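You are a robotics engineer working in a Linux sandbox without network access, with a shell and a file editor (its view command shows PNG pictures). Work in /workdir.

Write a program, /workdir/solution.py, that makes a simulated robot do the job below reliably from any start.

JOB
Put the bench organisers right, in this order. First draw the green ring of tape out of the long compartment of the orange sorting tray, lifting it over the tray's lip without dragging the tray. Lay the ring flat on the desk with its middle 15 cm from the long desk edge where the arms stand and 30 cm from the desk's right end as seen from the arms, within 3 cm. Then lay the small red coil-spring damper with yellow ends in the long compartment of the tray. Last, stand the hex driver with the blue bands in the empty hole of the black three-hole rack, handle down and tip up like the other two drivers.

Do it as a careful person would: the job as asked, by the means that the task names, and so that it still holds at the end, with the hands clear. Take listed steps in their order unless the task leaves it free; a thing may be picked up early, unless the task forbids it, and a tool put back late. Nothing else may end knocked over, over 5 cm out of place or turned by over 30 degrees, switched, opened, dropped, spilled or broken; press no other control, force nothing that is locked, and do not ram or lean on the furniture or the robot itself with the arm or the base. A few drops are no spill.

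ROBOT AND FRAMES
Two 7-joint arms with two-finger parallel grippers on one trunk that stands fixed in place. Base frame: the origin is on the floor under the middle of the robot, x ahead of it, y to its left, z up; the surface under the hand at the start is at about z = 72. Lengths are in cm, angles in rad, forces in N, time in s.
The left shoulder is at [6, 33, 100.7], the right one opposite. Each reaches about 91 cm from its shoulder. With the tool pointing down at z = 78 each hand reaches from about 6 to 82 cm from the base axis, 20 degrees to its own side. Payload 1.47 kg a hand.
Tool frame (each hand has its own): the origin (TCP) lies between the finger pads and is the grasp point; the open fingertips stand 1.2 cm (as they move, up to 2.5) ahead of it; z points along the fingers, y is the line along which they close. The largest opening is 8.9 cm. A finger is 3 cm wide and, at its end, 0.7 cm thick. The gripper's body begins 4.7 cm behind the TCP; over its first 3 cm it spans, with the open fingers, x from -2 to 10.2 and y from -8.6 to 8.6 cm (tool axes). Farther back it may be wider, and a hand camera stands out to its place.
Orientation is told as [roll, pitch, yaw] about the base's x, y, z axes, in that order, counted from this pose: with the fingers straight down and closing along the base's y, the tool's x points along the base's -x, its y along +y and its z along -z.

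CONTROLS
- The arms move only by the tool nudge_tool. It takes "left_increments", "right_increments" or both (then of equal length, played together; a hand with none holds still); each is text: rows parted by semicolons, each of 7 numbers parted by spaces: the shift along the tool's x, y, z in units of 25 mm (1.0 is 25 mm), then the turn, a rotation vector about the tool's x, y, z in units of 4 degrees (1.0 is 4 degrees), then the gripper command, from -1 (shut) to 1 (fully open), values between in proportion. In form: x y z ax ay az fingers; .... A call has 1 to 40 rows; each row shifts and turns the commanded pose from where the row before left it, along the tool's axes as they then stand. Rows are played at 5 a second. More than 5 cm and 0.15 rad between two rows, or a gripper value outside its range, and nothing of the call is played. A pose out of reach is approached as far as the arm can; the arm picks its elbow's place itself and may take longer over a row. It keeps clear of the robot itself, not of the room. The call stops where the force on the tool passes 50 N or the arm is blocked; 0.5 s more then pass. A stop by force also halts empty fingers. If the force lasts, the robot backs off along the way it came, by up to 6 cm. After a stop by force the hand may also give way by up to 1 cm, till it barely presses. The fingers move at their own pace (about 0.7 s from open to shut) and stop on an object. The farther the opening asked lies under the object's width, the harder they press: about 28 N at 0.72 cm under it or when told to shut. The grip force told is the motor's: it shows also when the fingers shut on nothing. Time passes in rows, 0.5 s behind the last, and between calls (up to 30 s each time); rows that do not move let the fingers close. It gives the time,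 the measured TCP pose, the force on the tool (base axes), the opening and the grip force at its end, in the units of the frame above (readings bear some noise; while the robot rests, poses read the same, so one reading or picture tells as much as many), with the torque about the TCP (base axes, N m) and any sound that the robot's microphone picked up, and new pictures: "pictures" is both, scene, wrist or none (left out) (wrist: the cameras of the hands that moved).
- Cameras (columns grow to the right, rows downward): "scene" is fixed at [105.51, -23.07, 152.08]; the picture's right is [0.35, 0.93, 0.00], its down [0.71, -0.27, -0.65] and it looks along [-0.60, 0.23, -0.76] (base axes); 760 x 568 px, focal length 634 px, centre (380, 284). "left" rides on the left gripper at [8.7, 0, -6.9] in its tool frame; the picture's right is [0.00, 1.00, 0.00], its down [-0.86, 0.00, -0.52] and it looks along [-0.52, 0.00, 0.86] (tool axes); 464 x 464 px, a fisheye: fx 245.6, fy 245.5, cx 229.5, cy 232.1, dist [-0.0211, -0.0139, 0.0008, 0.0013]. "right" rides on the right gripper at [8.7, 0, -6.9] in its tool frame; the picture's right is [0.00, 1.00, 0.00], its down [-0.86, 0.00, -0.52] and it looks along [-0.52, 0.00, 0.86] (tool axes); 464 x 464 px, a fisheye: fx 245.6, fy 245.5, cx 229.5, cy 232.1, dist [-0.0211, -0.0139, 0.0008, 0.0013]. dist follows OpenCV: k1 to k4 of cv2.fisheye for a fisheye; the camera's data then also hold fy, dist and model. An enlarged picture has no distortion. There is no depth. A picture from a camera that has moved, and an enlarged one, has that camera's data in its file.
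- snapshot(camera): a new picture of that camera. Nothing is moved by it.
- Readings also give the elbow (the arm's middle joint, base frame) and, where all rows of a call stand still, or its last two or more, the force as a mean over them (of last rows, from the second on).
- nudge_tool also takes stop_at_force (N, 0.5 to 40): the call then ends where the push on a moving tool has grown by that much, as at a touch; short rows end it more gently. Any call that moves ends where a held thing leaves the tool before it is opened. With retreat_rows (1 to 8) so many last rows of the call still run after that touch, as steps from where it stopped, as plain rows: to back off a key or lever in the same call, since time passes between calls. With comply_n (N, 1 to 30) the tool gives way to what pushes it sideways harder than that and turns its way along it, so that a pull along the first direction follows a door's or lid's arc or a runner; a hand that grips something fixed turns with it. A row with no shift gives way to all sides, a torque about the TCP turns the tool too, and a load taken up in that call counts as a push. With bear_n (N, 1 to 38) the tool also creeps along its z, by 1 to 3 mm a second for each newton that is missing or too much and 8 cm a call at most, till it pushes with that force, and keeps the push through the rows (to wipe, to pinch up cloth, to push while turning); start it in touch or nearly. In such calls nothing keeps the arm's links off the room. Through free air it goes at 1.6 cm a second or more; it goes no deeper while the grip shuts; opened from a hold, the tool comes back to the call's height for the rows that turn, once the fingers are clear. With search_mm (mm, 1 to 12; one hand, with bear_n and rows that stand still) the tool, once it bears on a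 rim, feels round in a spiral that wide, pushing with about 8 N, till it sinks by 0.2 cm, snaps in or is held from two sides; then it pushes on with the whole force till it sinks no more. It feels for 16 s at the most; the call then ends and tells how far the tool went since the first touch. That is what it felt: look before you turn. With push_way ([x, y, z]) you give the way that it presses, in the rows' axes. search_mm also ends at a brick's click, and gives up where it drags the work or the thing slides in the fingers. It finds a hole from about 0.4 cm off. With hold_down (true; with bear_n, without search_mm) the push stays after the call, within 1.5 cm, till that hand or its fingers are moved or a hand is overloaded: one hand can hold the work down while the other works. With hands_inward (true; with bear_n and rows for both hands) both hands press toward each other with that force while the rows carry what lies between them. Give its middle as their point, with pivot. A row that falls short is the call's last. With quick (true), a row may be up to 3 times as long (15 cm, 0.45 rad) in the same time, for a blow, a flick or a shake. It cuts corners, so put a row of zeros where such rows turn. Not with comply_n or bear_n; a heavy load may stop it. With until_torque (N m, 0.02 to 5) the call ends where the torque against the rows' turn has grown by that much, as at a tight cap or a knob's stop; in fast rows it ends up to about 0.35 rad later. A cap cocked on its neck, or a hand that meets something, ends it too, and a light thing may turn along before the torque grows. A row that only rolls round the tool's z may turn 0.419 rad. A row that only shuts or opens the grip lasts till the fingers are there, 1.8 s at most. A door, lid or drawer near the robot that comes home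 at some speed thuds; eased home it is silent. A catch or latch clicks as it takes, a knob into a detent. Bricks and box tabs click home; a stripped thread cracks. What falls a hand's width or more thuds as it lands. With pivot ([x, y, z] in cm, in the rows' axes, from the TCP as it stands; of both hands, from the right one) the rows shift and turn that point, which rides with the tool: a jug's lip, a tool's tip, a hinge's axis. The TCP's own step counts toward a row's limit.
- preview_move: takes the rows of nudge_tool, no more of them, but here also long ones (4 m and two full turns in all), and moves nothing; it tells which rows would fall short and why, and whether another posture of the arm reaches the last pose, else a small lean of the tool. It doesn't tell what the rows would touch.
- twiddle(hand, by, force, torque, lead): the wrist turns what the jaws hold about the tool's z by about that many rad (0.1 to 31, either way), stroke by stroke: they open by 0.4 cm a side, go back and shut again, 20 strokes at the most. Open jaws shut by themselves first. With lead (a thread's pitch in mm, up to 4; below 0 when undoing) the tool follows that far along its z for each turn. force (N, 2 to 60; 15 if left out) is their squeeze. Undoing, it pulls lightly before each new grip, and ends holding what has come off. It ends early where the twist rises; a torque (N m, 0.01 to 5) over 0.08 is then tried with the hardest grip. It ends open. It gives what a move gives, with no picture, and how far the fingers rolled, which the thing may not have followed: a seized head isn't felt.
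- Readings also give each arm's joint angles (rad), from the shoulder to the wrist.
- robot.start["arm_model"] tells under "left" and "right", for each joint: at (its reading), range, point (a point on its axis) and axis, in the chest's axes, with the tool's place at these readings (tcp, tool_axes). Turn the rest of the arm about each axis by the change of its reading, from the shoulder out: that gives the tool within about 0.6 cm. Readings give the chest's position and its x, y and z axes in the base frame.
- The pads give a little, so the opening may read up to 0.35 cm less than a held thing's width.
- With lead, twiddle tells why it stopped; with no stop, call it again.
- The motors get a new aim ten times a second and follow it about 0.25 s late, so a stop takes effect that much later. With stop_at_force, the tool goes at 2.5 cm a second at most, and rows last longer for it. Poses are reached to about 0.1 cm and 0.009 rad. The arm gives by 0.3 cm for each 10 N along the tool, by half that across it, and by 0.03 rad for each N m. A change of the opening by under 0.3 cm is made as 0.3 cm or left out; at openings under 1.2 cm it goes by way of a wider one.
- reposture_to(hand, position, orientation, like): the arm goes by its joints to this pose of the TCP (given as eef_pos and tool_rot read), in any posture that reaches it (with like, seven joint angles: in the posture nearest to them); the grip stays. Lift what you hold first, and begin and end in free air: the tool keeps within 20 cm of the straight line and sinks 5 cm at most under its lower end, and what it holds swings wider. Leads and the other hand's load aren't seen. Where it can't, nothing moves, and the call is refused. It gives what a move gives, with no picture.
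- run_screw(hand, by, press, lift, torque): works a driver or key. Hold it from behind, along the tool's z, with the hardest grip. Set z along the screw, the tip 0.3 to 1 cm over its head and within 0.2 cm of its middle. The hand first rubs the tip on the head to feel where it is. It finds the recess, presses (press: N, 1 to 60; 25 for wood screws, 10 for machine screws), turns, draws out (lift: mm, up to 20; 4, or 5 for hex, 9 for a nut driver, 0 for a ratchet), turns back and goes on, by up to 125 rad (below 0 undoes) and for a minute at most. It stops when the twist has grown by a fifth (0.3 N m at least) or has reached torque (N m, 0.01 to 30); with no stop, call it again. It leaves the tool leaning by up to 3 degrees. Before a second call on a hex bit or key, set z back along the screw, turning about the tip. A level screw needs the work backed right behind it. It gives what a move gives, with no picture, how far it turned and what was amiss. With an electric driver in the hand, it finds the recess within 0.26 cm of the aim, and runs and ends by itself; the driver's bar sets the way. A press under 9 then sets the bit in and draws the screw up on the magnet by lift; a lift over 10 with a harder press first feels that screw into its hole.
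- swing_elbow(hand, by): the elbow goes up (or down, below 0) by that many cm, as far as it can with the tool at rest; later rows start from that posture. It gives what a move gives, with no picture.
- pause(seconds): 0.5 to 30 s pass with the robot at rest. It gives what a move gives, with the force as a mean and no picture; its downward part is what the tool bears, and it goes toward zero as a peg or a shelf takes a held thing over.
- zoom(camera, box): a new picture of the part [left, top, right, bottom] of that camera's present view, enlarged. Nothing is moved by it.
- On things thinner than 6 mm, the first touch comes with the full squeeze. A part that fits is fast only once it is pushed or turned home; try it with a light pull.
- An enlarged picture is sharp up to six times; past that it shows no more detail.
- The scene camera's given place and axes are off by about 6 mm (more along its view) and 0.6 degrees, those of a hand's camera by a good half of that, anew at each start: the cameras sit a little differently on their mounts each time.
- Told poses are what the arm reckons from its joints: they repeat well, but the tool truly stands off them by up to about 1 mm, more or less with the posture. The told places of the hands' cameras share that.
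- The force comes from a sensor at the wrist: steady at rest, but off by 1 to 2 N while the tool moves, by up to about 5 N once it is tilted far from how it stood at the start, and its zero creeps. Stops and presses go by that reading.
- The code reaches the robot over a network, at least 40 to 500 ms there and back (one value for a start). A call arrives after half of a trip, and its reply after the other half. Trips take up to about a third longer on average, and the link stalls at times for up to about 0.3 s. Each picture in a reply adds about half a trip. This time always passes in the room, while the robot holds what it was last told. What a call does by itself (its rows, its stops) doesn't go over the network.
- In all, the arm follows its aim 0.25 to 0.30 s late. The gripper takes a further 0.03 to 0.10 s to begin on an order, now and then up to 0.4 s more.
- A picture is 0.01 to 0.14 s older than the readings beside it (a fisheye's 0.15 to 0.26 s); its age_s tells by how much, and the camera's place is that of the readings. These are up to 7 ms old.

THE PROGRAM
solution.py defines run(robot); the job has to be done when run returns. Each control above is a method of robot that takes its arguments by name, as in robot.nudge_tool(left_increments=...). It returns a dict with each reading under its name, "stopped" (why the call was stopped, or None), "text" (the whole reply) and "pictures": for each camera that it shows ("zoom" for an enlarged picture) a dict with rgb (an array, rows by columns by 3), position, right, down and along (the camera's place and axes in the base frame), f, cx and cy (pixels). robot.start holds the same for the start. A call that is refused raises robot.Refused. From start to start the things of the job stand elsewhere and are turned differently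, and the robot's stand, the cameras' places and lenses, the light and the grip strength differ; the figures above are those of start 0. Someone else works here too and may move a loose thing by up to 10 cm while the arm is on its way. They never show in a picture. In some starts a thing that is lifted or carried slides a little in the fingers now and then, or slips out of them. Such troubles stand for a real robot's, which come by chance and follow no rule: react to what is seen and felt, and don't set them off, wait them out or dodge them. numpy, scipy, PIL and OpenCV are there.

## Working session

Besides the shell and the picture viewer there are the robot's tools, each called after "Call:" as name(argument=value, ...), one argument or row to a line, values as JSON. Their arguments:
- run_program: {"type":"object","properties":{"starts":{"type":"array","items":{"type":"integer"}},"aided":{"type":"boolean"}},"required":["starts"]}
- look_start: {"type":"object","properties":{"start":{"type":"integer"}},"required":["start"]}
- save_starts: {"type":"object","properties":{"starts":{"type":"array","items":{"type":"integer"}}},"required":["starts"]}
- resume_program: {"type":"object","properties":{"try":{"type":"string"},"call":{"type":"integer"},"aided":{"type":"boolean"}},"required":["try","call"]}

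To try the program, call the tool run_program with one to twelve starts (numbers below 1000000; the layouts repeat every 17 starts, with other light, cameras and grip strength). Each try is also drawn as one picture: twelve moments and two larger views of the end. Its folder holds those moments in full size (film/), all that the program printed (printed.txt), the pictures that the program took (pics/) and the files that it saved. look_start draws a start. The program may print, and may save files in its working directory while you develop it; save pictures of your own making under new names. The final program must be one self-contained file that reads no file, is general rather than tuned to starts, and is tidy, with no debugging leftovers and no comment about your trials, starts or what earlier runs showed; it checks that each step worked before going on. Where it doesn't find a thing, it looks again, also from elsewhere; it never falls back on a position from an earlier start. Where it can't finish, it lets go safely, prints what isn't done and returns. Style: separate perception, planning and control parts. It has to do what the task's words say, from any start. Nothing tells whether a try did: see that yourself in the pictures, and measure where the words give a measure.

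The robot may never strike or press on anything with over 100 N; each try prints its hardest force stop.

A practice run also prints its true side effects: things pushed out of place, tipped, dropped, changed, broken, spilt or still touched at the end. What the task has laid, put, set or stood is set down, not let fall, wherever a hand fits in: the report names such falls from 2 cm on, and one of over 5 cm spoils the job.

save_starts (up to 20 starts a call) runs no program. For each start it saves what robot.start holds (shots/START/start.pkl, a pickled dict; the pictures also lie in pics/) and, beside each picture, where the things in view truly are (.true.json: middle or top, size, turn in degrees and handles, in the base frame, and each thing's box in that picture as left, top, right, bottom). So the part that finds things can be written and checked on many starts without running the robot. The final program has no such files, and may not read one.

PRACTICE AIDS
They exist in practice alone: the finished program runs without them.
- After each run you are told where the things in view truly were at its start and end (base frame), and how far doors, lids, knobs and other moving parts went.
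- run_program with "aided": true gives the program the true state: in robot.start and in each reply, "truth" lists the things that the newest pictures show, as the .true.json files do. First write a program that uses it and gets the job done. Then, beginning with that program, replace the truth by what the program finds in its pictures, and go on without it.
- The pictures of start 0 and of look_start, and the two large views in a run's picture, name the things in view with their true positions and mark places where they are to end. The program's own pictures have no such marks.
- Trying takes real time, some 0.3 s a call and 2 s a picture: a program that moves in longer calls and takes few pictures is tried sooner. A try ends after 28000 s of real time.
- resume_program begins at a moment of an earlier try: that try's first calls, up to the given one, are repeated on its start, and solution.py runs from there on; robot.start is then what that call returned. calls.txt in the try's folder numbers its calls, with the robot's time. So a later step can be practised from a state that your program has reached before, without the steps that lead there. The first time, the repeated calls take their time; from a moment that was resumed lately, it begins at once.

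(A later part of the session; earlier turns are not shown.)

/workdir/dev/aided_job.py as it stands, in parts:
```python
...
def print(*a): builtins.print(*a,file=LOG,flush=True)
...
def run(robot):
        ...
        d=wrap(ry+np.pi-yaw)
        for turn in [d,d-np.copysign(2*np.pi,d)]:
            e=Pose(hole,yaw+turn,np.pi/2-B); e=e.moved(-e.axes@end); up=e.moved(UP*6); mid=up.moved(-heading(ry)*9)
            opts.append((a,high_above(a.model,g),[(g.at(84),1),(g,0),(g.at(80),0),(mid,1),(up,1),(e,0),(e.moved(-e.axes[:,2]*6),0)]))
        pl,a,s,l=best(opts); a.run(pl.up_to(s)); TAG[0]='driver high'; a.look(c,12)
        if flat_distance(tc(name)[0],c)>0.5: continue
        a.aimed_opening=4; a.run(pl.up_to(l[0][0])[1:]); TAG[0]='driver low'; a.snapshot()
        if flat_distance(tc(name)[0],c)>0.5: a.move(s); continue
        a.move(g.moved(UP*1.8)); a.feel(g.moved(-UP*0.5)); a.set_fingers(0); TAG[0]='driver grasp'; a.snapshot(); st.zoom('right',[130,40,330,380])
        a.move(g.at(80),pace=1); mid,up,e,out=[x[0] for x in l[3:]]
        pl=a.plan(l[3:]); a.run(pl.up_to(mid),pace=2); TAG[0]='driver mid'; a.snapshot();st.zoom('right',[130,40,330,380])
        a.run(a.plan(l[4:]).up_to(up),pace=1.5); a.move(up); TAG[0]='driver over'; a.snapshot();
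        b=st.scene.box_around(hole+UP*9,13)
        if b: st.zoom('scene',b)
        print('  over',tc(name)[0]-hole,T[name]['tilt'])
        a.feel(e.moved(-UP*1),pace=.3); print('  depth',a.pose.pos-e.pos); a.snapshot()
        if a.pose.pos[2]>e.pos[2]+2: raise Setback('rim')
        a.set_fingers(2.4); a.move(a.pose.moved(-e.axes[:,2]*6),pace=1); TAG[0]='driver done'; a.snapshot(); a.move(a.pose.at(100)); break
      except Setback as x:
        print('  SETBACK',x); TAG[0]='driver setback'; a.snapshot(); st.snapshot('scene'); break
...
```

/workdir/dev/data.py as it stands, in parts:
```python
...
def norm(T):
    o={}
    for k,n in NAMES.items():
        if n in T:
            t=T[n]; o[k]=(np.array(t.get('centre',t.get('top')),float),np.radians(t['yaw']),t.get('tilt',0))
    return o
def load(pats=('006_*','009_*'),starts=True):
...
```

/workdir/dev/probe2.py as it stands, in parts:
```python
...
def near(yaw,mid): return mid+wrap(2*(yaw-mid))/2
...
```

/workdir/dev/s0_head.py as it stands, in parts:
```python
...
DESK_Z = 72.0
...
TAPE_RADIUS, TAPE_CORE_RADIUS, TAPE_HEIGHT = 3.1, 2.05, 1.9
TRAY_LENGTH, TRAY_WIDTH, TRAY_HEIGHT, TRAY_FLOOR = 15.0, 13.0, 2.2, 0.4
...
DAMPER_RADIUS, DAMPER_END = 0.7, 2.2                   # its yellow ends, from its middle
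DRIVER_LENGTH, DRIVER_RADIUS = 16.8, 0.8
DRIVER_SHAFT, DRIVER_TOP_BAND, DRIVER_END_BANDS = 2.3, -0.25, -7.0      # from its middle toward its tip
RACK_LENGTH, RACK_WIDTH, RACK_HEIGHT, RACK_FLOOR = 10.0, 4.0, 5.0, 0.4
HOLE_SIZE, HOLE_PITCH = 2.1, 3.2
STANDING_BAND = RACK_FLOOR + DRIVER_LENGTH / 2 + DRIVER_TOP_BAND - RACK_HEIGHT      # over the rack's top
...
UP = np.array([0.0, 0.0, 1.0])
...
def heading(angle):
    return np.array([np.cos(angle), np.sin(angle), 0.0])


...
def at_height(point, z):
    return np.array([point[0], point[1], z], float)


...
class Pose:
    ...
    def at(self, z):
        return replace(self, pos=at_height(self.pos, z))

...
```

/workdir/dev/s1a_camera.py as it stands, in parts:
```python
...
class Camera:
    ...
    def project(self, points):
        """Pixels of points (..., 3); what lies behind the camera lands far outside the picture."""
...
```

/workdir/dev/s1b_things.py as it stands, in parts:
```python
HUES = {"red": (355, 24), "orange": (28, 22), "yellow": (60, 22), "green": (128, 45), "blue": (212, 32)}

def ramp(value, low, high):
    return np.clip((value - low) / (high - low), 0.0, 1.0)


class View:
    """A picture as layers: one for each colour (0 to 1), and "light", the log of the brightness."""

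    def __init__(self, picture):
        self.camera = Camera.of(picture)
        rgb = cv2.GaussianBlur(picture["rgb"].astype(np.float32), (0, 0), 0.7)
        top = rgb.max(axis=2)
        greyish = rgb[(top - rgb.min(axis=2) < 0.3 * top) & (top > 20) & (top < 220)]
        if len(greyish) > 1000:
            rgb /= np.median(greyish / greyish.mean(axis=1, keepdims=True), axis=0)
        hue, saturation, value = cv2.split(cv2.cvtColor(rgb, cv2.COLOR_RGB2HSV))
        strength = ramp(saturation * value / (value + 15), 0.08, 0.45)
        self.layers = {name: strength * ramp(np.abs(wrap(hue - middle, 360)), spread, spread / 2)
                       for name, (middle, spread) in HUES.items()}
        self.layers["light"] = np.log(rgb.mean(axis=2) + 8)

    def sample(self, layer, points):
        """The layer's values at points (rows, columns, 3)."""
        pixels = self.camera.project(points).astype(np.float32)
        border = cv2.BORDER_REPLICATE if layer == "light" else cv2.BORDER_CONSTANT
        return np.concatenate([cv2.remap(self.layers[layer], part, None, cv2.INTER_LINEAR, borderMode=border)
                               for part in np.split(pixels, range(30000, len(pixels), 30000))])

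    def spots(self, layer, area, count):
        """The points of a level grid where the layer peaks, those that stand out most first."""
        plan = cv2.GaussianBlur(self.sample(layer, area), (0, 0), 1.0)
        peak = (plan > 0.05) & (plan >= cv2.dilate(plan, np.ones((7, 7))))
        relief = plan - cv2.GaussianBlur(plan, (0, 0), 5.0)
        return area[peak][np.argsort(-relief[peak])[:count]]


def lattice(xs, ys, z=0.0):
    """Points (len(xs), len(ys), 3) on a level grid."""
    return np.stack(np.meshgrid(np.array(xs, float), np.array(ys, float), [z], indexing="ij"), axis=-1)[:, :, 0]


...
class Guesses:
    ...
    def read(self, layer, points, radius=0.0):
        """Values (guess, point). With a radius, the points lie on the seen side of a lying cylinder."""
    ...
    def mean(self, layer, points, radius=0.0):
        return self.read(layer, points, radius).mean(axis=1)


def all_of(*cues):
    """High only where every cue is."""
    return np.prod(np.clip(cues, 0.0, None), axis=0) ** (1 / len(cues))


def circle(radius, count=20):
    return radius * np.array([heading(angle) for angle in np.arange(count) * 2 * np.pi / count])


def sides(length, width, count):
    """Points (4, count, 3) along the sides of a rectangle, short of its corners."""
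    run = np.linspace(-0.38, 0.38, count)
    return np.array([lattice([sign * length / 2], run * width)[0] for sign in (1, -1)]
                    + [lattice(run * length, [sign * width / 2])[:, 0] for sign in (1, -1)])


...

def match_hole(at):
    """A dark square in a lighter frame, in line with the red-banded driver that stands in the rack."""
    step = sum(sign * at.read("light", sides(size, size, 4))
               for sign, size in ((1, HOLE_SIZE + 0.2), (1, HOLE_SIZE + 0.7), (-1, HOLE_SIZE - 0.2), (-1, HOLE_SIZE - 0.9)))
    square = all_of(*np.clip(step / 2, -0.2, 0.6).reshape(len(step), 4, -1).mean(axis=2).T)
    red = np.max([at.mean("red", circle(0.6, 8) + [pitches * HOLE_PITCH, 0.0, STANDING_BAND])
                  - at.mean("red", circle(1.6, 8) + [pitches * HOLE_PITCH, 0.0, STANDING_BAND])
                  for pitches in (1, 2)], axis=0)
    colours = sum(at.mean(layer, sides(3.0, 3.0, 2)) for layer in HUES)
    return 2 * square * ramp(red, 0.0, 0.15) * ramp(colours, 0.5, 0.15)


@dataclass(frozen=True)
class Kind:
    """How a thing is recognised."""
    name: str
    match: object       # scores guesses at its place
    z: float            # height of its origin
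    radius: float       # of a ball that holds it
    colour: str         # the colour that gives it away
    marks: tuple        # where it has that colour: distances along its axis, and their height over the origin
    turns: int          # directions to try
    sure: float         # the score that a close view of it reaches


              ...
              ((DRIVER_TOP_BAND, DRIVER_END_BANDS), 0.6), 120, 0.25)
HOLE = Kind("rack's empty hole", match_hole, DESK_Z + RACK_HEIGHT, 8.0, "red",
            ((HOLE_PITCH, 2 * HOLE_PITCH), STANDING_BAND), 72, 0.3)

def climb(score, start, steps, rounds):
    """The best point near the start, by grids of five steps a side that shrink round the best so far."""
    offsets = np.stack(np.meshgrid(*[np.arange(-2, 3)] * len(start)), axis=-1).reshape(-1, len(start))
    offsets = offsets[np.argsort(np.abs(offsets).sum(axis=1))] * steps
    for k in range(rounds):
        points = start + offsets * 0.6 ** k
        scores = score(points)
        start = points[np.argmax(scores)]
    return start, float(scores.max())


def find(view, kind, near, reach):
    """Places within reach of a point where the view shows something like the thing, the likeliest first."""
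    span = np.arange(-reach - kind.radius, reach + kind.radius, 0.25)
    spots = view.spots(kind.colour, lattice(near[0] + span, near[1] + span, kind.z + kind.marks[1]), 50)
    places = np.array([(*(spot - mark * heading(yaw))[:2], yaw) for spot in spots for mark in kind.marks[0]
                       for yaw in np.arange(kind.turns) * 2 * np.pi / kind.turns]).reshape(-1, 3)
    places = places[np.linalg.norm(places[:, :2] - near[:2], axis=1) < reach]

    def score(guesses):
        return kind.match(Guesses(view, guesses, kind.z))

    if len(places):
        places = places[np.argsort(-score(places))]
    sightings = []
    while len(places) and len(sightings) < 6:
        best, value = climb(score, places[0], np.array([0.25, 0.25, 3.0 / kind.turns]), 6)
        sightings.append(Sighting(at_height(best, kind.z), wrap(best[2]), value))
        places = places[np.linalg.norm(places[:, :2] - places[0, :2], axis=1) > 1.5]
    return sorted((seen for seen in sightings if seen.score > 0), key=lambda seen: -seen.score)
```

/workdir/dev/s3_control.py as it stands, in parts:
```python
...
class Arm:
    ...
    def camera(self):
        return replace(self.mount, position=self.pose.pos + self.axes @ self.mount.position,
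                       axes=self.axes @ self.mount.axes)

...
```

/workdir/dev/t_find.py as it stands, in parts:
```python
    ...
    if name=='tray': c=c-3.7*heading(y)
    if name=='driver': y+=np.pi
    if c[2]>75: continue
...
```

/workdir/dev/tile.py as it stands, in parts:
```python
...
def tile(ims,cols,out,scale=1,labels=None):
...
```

```bash
cd /workdir && sed -i "s/    if name=='driver': y+=np.pi/    if name=='driver': y+=np.pi\n    if name=='hole' and 'done' in tag and 'driver' in tag: continue/" dev/t_find.py && python3 -W ignore dev/t_find.py hole
```

```text
scene start    n 29 score 0.00 0.00 1.13 1.20 err 0.67 2.14 yaw 12.0 130.3 beaten 11 worst s6:scene | false 1.07 s9:scene [ 60. -24.] t0.4
scene survey   n 12 score 0.00 0.00 0.60 1.20 err 0.68 2.49 yaw 15.1 17.6 beaten 6 worst 006.10:5 | false 0.99 009.19:9 [78. 20.] t0.4
wrist other    n  0 | false 1.00 006.3:19 [50.  5.] t0.4
wrist start    n 37 score 0.00 0.72 1.20 1.20 err 0.45 1.59 yaw 8.1 121.3 beaten 1 worst 009.21:2 | false 0.94 s3:right [ 73. -29.] t0.4
wrist survey   n 20 score 0.00 0.00 1.15 1.20 err 0.75 0.99 yaw 5.7 124.4 beaten 5 worst 009.18:3 | false 0.86 006.13:3 [19. 23.] t0.4
zoom check     n  8 score 1.19 1.20 1.20 1.20 err 0.53 0.75 yaw 9.3 75.4 beaten 0 worst 009.23:7 | false 0.99 009.24:7 [ 67. -31.] t0.2
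zoom other     n  1 score 0.78 0.78 0.78 0.78 err 0.79 0.79 yaw 8.1 8.1 beaten 0 worst 009.23:22 | false 0.72 009.24:8 [34. 34.] t0.3
zoom rack      n 20 score 0.00 0.00 0.13 1.20 err 0.49 2.34 yaw 8.8 50.6 beaten 13 worst 006.10:27 | false 0.78 009.22:20 [ 62. -25.] t0.2
```

```bash
cd /workdir && python3 - <<'E'
p='dev/s1b_things.py'; s=open(p).read()
a=s.index('def match_hole'); b=s.index('@dataclass(frozen=True)\nclass Kind')
s=s[:a]+'''def match_square(at):
    """A dark square, the size of a hole of the rack, in an even and lighter frame."""
    step = sum(sign * at.read("light", sides(HOLE_SIZE + margin, HOLE_SIZE + margin, 6))
               for sign, margin in ((1, 0.2), (1, 0.6), (-1, -0.2), (-1, -0.6))) / 2
    contrast = all_of(*step.reshape(len(step), 4, -1).mean(axis=2).T)
    unevenness = at.read("light", sides(HOLE_SIZE + 0.9, HOLE_SIZE + 0.9, 4)).std(axis=1)
    return contrast / (contrast + 0.2 + 2 * unevenness)


def match_standing(at, colour, place):
    """The copper shaft of a driver that stands in the rack; with a colour, also its top band."""
    def ridge(layer, up, inner, outer):
        middle = np.array([place, 0.0, up])
        return at.read(layer, middle + circle(inner, 6)).max(axis=1) - at.mean(layer, middle + circle(outer, 6))
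    shaft = np.mean([ridge("orange", STANDING_BAND + up, 0.15, 0.8) for up in (3.5, 5.0, 6.5)], axis=0)
    return all_of(shaft, ridge(colour, STANDING_BAND, 0.7, 1.9)) if colour else shaft


def match_rack(at):
    """An empty hole in line with two standing drivers, one of them red-banded."""
    drivers = [all_of(match_standing(at, "red", red * HOLE_PITCH), match_standing(at, None, other * HOLE_PITCH))
               for red, other in ((1, 2), (2, 1), (1, -1))]
    return all_of(match_square(at), np.max(drivers, axis=0))


'''+s[b:]
s=s.replace('HOLE = Kind("rack\'s empty hole", match_hole,','HOLE = Kind("rack\'s empty hole", match_rack,')
open(p,'w').write(s)
E
python3 -W ignore dev/t_find.py hole
```

```text
scene start    n 29 score 0.00 0.00 0.33 0.76 err 0.62 2.31 yaw 14.5 172.2 beaten 11 worst s3:scene | false 0.38 s7:scene [ 63. -30.] t0.7
scene survey   n 12 score 0.00 0.00 0.00 0.51 err 0.66 2.22 yaw 16.8 85.8 beaten 8 worst 006.13:5 | false 0.36 009.26:9 [ 59. -35.] t0.7
wrist other    n  0 | false 0.30 006.10:12 [20. 30.] t0.8
wrist start    n 37 score 0.00 0.00 0.43 0.83 err 0.46 1.58 yaw 8.1 131.2 beaten 7 worst s4:right | false 0.42 s14:right [ 61. -36.] t0.8
wrist survey   n 20 score 0.00 0.16 0.41 0.59 err 0.70 1.86 yaw 3.8 127.7 beaten 3 worst 009.19:4 | false 0.42 009.25:4 [ 67. -33.] t0.8
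zoom check     n  8 score 0.00 0.00 0.70 0.87 err 0.49 0.56 yaw 7.5 8.8 beaten 3 worst 009.19:7 | false 0.60 009.25:7 [ 67. -34.] t0.3
zoom other     n  1 score 0.28 0.28 0.28 0.28 err 0.68 0.68 yaw 16.2 16.2 beaten 0 worst 009.23:22 | false 0.36 006.3:11 [34. 28.] t0.5
zoom rack      n 20 score 0.00 0.00 0.07 0.82 err 0.47 1.85 yaw 1.3 79.1 beaten 12 worst 006.10:27 | false 0.31 009.25:20 [ 65. -34.] t0.4
```

```bash
cd /workdir && python3 - <<'E'
p='dev/s1b_things.py'; s=open(p).read()
a=s.index('    def spots'); b=s.index('def lattice')
s=s[:a]+'''    def spots(self, layer, area, size, count):
        """The points of a level grid where a spot of about this size stands out in the layer, the clearest first."""
        plan, blur = self.sample(layer, area), 0.3 * size / GRID
        relief = cv2.GaussianBlur(plan, (0, 0), blur) - cv2.GaussianBlur(plan, (0, 0), 2.5 * blur)
        peak = (relief > 0.01) & (relief >= cv2.dilate(relief, np.ones((7, 7))))
        return area[peak][np.argsort(-relief[peak])[:count]]


'''+s[b:]
s=s.replace('HUES = {','GRID = 0.25              # spacing of the level grids on which pictures are searched\nHUES = {')
s=s.replace('''        self.layers["light"] = np.log(rgb.mean(axis=2) + 8)''','''        self.layers["dark"] = np.log(263 / (rgb.mean(axis=2) + 8))''')
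s=s.replace('"light", the log of the brightness','"dark", on a log scale').replace('layer == "light"','layer == "dark"')
s=s.replace('''sign * at.read("light",''','''sign * at.read("dark",''').replace("((1, 0.2), (1, 0.6), (-1, -0.2), (-1, -0.6))","((-1, 0.2), (-1, 0.6), (1, -0.2), (1, -0.6))").replace('at.read("light"','at.read("dark"')
a=s.index('    colour: str '); b=s.index('def climb')
s=s[:a]+'''    layer: str          # the layer in which it shows as spots
    spot_size: float
    spots: tuple        # where they lie along its axis
    turns: int          # directions to try
    sure: float         # the score that a close view of it reaches


TAPE = Kind("green tape ring", match_tape, DESK_Z + TAPE_HEIGHT + TRAY_FLOOR / 2, 6.0, "green", 1.0, (2.55,), 36, 0.4)
TRAY = Kind("orange tray", match_tray, DESK_Z + TRAY_HEIGHT, 13.0, "orange", 1.0, (0.0, 3.5, 7.0), 36, 0.5)
DAMPER = Kind("red damper", match_damper, DESK_Z + DAMPER_RADIUS, 6.0, "yellow", 1.0, (DAMPER_END,), 36, 0.5)
DRIVER = Kind("blue-banded driver", match_driver, DESK_Z + DRIVER_RADIUS, 11.0, "blue", 1.0,
              (DRIVER_TOP_BAND, DRIVER_END_BANDS), 120, 0.35)
HOLE = Kind("rack's empty hole", match_rack, DESK_Z + RACK_HEIGHT, 12.0, "dark", HOLE_SIZE, (0.0,), 120, 0.5)


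'''+s[b:]
s=s.replace('''kind.radius, 0.25)
    spots = view.spots(kind.colour, lattice(near[0] + span, near[1] + span, kind.z + kind.marks[1]), 50)
    places = np.array([(*(spot - mark * heading(yaw))[:2], yaw) for spot in spots for mark in kind.marks[0]''','''kind.radius, GRID)
    spots = view.spots(kind.layer, lattice(near[0] + span, near[1] + span, kind.z), kind.spot_size, 120)
    places = np.array([(*(spot - along * heading(yaw))[:2], yaw) for spot in spots for along in kind.spots''')
open(p,'w').write(s)
E
python3 -W ignore dev/t_find.py hole > /tmp/o1 & python3 -W ignore dev/t_find.py driver >/tmp/o2; wait; cat /tmp/o1 /tmp/o2
```

```text
scene start    n 29 score 0.00 0.32 0.51 0.79 err 0.57 2.29 yaw 1.7 151.2 beaten 3 worst s14:scene | false 0.42 s11:scene [ 64. -29.] t1.0
scene survey   n 12 score 0.00 0.04 0.52 0.79 err 0.74 2.26 yaw 1.1 150.9 beaten 2 worst 006.14:5 | false 0.39 009.26:9 [ 61. -40.] t0.9
wrist other    n  0 | false 0.37 009.25:16 [18. 29.] t1.2
wrist start    n 37 score 0.26 0.31 0.50 0.84 err 0.47 1.47 yaw 2.1 86.9 beaten 2 worst s4:right | false 0.43 009.26:1 [ 68. -34.] t1.2
wrist survey   n 20 score 0.00 0.00 0.46 0.59 err 0.67 1.09 yaw 2.0 4.6 beaten 3 worst 009.18:3 | false 0.42 009.25:4 [ 67. -33.] t1.1
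zoom check     n  8 score 0.68 0.69 0.71 0.86 err 0.48 0.68 yaw 6.2 8.4 beaten 0 worst 009.18:7 | false 0.60 009.22:7 [ 73. -28.] t0.9
zoom other     n  1 score 0.27 0.27 0.27 0.27 err 0.63 0.63 yaw 12.5 12.5 beaten 0 worst 009.23:22 | false 0.40 009.23:19 [39.  9.] t0.9
zoom rack      n 20 score 0.77 0.77 0.79 0.83 err 0.23 0.65 yaw 1.5 2.5 beaten 0 worst 006.13:17 | false 0.27 009.22:21 [ 65. -34.] t0.9
scene start    n 29 score 0.00 0.00 0.42 0.61 err 0.73 2.16 yaw 1.2 2.9 beaten 6 worst s1:scene | false 0.32 s1:scene [71. 28.] t0.5
scene survey   n 12 score 0.00 0.00 0.40 0.51 err 0.70 2.10 yaw 1.5 2.7 beaten 4 worst 006.14:5 | false 0.44 006.14:5 [44.  1.] t0.5
wrist done     n  0 | false 0.07 009.24:31 [ 77. -37.] t0.3
wrist low      n 10 score 0.86 0.88 0.89 0.92 err 0.36 0.57 yaw 0.2 0.4 beaten 0 worst 009.26:23 | false 0.12 006.10:30 [ 18. -30.] t0.4
wrist other    n  0 | false 0.28 006.10:7 [48. -8.] t0.4
wrist start    n 19 score 0.33 0.48 0.62 0.78 err 0.43 0.91 yaw 0.3 3.0 beaten 0 worst s3:left | false 0.17 s13:left [73. 21.] t0.6
wrist survey   n 17 score 0.19 0.32 0.54 0.66 err 0.47 1.29 yaw 0.7 4.5 beaten 0 worst 006.14:4 | false 0.18 009.18:3 [79. 26.] t0.5
zoom check     n  8 score 0.00 0.55 0.83 0.94 err 0.52 0.58 yaw 0.2 0.3 beaten 1 worst 009.21:6 | false 0.04 009.26:6 [ 23. -15.] t0.2
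zoom high      n 10 score 0.42 0.53 0.81 0.89 err 0.39 0.77 yaw 0.1 1.6 beaten 0 worst 009.23:22 | false 0.08 006.3:18 [ 23. -16.] t0.3
zoom other     n  0 | false 0.15 009.22:7 [ 75. -31.] t0.2
```

```bash
cd /workdir && sed -i 's/    return np.prod(np.clip(cues, 0.0, None), axis=0)/    return np.prod(np.clip(cues, 1e-4, None), axis=0)/' dev/s1b_things.py && cat > dev/s1c_desk.py <<'E'
# ======================================================================================
# Perception: the desk's edges, and the driver's seat in the fingers
# ======================================================================================

@dataclass(frozen=True, eq=False)
class Desk:
    corner: np.ndarray      # where the edge at the robot meets the right end
    yaw: float              # from that edge across the desk

    def point(self, from_edge, from_end):
        return self.corner + from_edge * heading(self.yaw) + from_end * heading(self.yaw + np.pi / 2)

    def holds(self, point):
        way = point - self.corner
        return way @ heading(self.yaw) > 0 and way @ heading(self.yaw + np.pi / 2) > 0


def floor_borders(view, step=0.4):
    """Points at desk height where grey gives way to the brown floor, each with its slope toward the floor."""
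    area = lattice(np.arange(8.0, 120.0, step), np.arange(-110.0, 110.0, step), DESK_Z)
    floor = cv2.GaussianBlur(ramp(view.sample("orange", area), 0.1, 0.45), (0, 0), 1.0)
    slope = np.stack(np.gradient(floor), axis=-1) * step
    lit = cv2.erode((view.sample("dark", area) < 3.0).astype(np.uint8), np.ones((3, 3))) > 0
    pixels = view.camera.project(area)
    border = lit & (np.linalg.norm(slope, axis=-1) > 0.04 * step) & np.all((pixels > 3) & (pixels + 4 < view.camera.size), axis=-1)
    return area[border][:, :2], slope[border]


def longest_edge(points, slopes, outward, least):
    """Offset and seen length of the best straight border that faces outward, at an offset over the least."""
    normal = heading(outward)[:2]
    weight, offset = slopes @ normal, points @ normal
    facing = weight > 0.9 * np.linalg.norm(slopes, axis=1)
    counts, bins = np.histogram(offset[facing], np.arange(least, least + 110.0, 0.2), weights=weight[facing])
    lengths = np.convolve(counts, np.hanning(13), "same")
    return bins[np.argmax(lengths)] + 0.1, lengths.max()


def find_desk(views, on_desk):
    """The desk that holds a point, from its long edge on the robot's side and its right end; None if unclear."""
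    points, slopes = (np.concatenate(part) for part in zip(*map(floor_borders, views)))
    best, best_length = None, 0.0
    for yaw in np.radians(np.arange(-70.0, 70.0, 0.5)):
        back, right = heading(yaw + np.pi), heading(yaw - np.pi / 2)
        edge, edge_length = longest_edge(points, slopes, yaw + np.pi, on_desk @ back + 12.0)
        end, end_length = longest_edge(points, slopes, yaw - np.pi / 2, on_desk @ right + 12.0)
        if edge < 0 and min(edge_length, end_length) > 15.0 and 2 * edge_length + end_length > best_length:
            best, best_length = Desk(at_height(edge * back + end * right, DESK_Z), yaw), 2 * edge_length + end_length
            DBG[:] = edge_length, end_length
    return best


E
cat > dev/t_desk.py <<'E'
import sys,time,collections; sys.path.insert(0,'/workdir/dev')
from data import *
DBG=[]
exec(''.join(open(f'/workdir/dev/{n}.py').read() for n in ['s0_head','s1a_camera','s1b_things','s1c_desk']))
G=collections.defaultdict(list)
pats=sys.argv[1].split(',') if len(sys.argv)>1 else ('006_*','009_*')
for s in load(pats,starts=False):
    if s['tag']=='survey' and s['cam'] in('left','right'): G[s['run']].append(s)
for r,L in G.items():
    T=L[-1]['truth']; c,y,_=T['desk']; y+=np.pi/2; goal=c+heading(y)-48*heading(y+np.pi/2)
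    t=time.time(); d=find_desk([View(s['pic']) for s in L[:2]],T['tape'][0])
    print(r,None if d is None else (np.round(d.point(15,30)-goal,2)[:2],round(np.degrees(d.yaw-y),1),np.round(DBG)),round(time.time()-t,1))
E
python3 dev/t_desk.py
```

```text
006.10 (array([0. , 0.7]), np.float64(0.0), array([52., 34.])) 0.5
006.13 (array([0.4, 0.7]), np.float64(0.0), array([55., 36.])) 0.5
006.14 (array([-0.43, -0.95]), np.float64(1.5), array([53., 34.])) 0.5
006.3 (array([-0.2,  0.5]), np.float64(0.0), array([69., 44.])) 0.5
009.18 (array([ 0.6, -0.1]), np.float64(0.0), array([96., 34.])) 0.7
009.19 (array([-0.2,  0.7]), np.float64(0.0), array([103.,  54.])) 0.6
009.21 (array([ 0.2, -0.3]), np.float64(0.0), array([82., 38.])) 0.6
009.22 (array([-0.4,  0.1]), np.float64(0.0), array([90., 68.])) 0.7
009.23 (array([-0.03,  0.65]), np.float64(0.5), array([76., 61.])) 0.7
009.24 (array([-0.22, -0.15]), np.float64(0.5), array([76., 54.])) 0.6
009.25 (array([0.2, 0.7]), np.float64(0.0), array([64., 56.])) 0.8
009.26 (array([0.6, 0.1]), np.float64(0.0), array([80., 60.])) 0.6
```

```bash
cd /workdir && sed -i 's/ + 12.0)$/ + 4.0)/' dev/s1c_desk.py && cat >> dev/s1c_desk.py <<'E'
def driver_looks(view, seats):
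    """The held driver's shaft and bands as they would be read at each seat, scaled for correlation.

    A seat is the x and z of the driver's middle and the angle of its axis, in the tool's frame, as is the view.
    """
    x, z, angle = np.reshape(seats, (-1, 3)).T[..., None]
    patches = []
    for layer, first, last, radius in (("orange", DRIVER_SHAFT - 0.8, DRIVER_LENGTH / 2 + 0.8, 0.0),
                                       ("blue", DRIVER_TOP_BAND - 2.0, DRIVER_TOP_BAND + 1.0, DRIVER_RADIUS),
                                       ("blue", -DRIVER_LENGTH / 2, DRIVER_END_BANDS + 2.0, DRIVER_RADIUS)):
        along, across, _ = lattice(np.arange(first, last, 0.1), np.linspace(-0.66, 0.66, 23)).reshape(-1, 3).T
        out = np.sqrt(np.clip(radius ** 2 - across ** 2, 0.0, None))
        patch = view.sample(layer, np.stack([x + along * np.cos(angle) + out * np.sin(angle), across + 0 * x,
                                             z + along * np.sin(angle) - out * np.cos(angle)], axis=-1))
        rows = patch.reshape(len(patch), -1, 23)
        patch = (rows - (np.median(rows, axis=2, keepdims=True) if radius == 0 else rows.mean(axis=(1, 2), keepdims=True)))
        patches.append(patch / (np.linalg.norm(patch, axis=(1, 2), keepdims=True) + 1e-6))
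    return np.concatenate(patches, axis=1).reshape(len(x), -1) / np.sqrt(len(patches))


def follow_seat(looks, view, seat):
    """The seat near this one at which the view shows the driver's known looks, and how well (1 at best)."""
    def score(seats):
        return driver_looks(view, seats) @ looks
    starts = [seat + [slide * np.cos(seat[2]), slide * np.sin(seat[2]), turn]
              for slide in np.arange(-2.0, 2.1, 0.5) for turn in np.arange(-0.3, 0.31, 0.05)]
    return climb(score, starts[np.argmax(score(starts))], np.array([0.15, 0.15, 0.015]), 7)


E
cat > dev/t_seat.py <<'E'
import sys,time,collections; sys.path.insert(0,'/workdir/dev')
from data import *
exec(''.join(open(f'/workdir/dev/{n}.py').read() for n in ['s0_head','s1a_camera','s1b_things','s1c_desk']))
np.set_printoptions(precision=2,suppress=True)
ref={}
for s in load(('006_start3','006_start10','009_start22'),starts=False):
    if s['tag'] not in('driver grasp','driver mid','driver over') or s['pic']['rgb'].shape[1]!=464: continue
    pos,ax,w=s['tools']['right']; v=View(s['pic']); c=v.camera
    v.camera=replace(c,position=(c.position-pos)@ax,axes=ax.T@c.axes)
    tc,y,tilt=s['truth']['driver']; rel=ax.T@(tc-pos)
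    if s['tag']=='driver grasp':
        d=ax.T@heading(y+np.pi/2+np.pi); seat=np.array([rel[0],rel[2],np.arctan2(d[2],d[0])]); ref[s['cam']]=(driver_looks(v,seat)[0],seat); print(s['id'],seat)
    else:
        looks,seat=ref[s['cam']]; t=time.time(); n,sc=follow_seat(looks,v,seat); up=ax.T@UP
        print('  ',s['id'],s['cam'],s['tag'],'d',n[:2]-seat[:2],'deg %.1f'%np.degrees(n[2]-seat[2]),'true d',rel[[0,2]]-seat[:2],'tilt est %.1f'%np.degrees(n[2]-np.arctan2(up[2],up[0])),tilt,'sc %.2f t %.1f'%(sc,time.time()-t))
E
python3 dev/t_seat.py
```

```text
006.3:20 [ 0.83  1.9  -0.26]
006.3:21 [ 0.83  1.9  -0.26]
   006.3:22 right driver mid d [-1.04  0.86] deg 2.9 true d [-0.03  0.02] tilt est 2.8 0 sc 0.60 t 0.3
   006.3:23 zoom driver mid d [-1.05  0.86] deg 2.7 true d [-0.03  0.02] tilt est 2.7 0 sc 0.68 t 0.2
   006.3:24 right driver over d [-0.72  0.59] deg 2.1 true d [-0.04  0.  ] tilt est 2.1 1 sc 0.56 t 0.4
   006.3:26 right driver over d [1.57 0.05] deg -14.8 true d [-0.09 -0.01] tilt est -15.2 0 sc 0.37 t 0.4
006.10:31 [ 0.81  1.91 -0.27]
006.10:32 [ 0.81  1.91 -0.27]
   006.10:33 right driver mid d [-0.71  0.72] deg 1.1 true d [-0.03  0.02] tilt est 0.7 0 sc 0.74 t 0.3
   006.10:34 zoom driver mid d [-0.43  0.47] deg 1.0 true d [-0.03  0.02] tilt est 0.5 0 sc 0.73 t 0.2
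   006.10:35 right driver over d [-0.72  0.68] deg 1.0 true d [-0.04 -0.05] tilt est 1.1 0 sc 0.64 t 0.3
   006.10:37 right driver over d [-0.73  0.71] deg 2.4 true d [-0.04  0.  ] tilt est 1.9 0 sc 0.49 t 0.3
009.22:24 [ 0.83  1.89 -0.27]
009.22:25 [ 0.83  1.89 -0.27]
   009.22:26 right driver mid d [-1.21  0.85] deg 0.6 true d [-0.15  0.04] tilt est 0.2 2 sc 0.81 t 0.3
   009.22:27 zoom driver mid d [-0.6   0.24] deg -1.1 true d [-0.15  0.04] tilt est -1.6 2 sc 0.84 t 0.2
   009.22:28 right driver over d [-0.71  0.51] deg -0.2 true d [-0.01  0.04] tilt est -0.8 3 sc 0.78 t 0.3
   009.22:30 right driver over d [-0.58  0.34] deg -0.4 true d [ 0.01 -0.02] tilt est -1.1 3 sc 0.77 t 0.3
```

```bash
cd /workdir && cat > /tmp/c.py <<'E'
import sys; sys.path.insert(0,'dev')
from data import *; from tile import tile
exec(''.join(open(f'/workdir/dev/{n}.py').read() for n in ['s0_head','s1a_camera','s1b_things','s1c_desk']))
ims=[]
for s in load(('006_start3','006_start10','009_start22'),starts=False):
    if s['tag'] not in('driver grasp','driver mid','driver over') or s['cam']!='right': continue
    pos,ax,w=s['tools']['right']; v=View(s['pic']); c=v.camera
    v.camera=replace(c,position=(c.position-pos)@ax,axes=ax.T@c.axes)
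    a=-0.26; U,V,_=lattice(np.arange(10,-10,-.03),np.arange(-1,1,.04)).transpose(2,0,1); r=np.where(U<0.4,np.sqrt(np.clip(.64-V*V,0,1)),0)
    P=np.dstack([.82+U*np.cos(a)+r*np.sin(a),V,1.9+U*np.sin(a)-r*np.cos(a)]); px=v.camera.project(P).astype(np.float32)
    rgb=cv2.remap(s['pic']['rgb'],px,None,1)[...,::-1]; rgb=(255*(rgb/255.)**.6).astype(np.uint8)
    l=(np.dstack([v.sample('blue',P),v.sample('orange',P)*.5,v.sample('orange',P)])*255).astype(np.uint8)
    ims.append(np.hstack([rgb,l,np.zeros((len(l),8,3),np.uint8)]))
tile(ims,12,'view/a.jpg',1.3)
E
python3 /tmp/c.py
```

```text
(no output)
```

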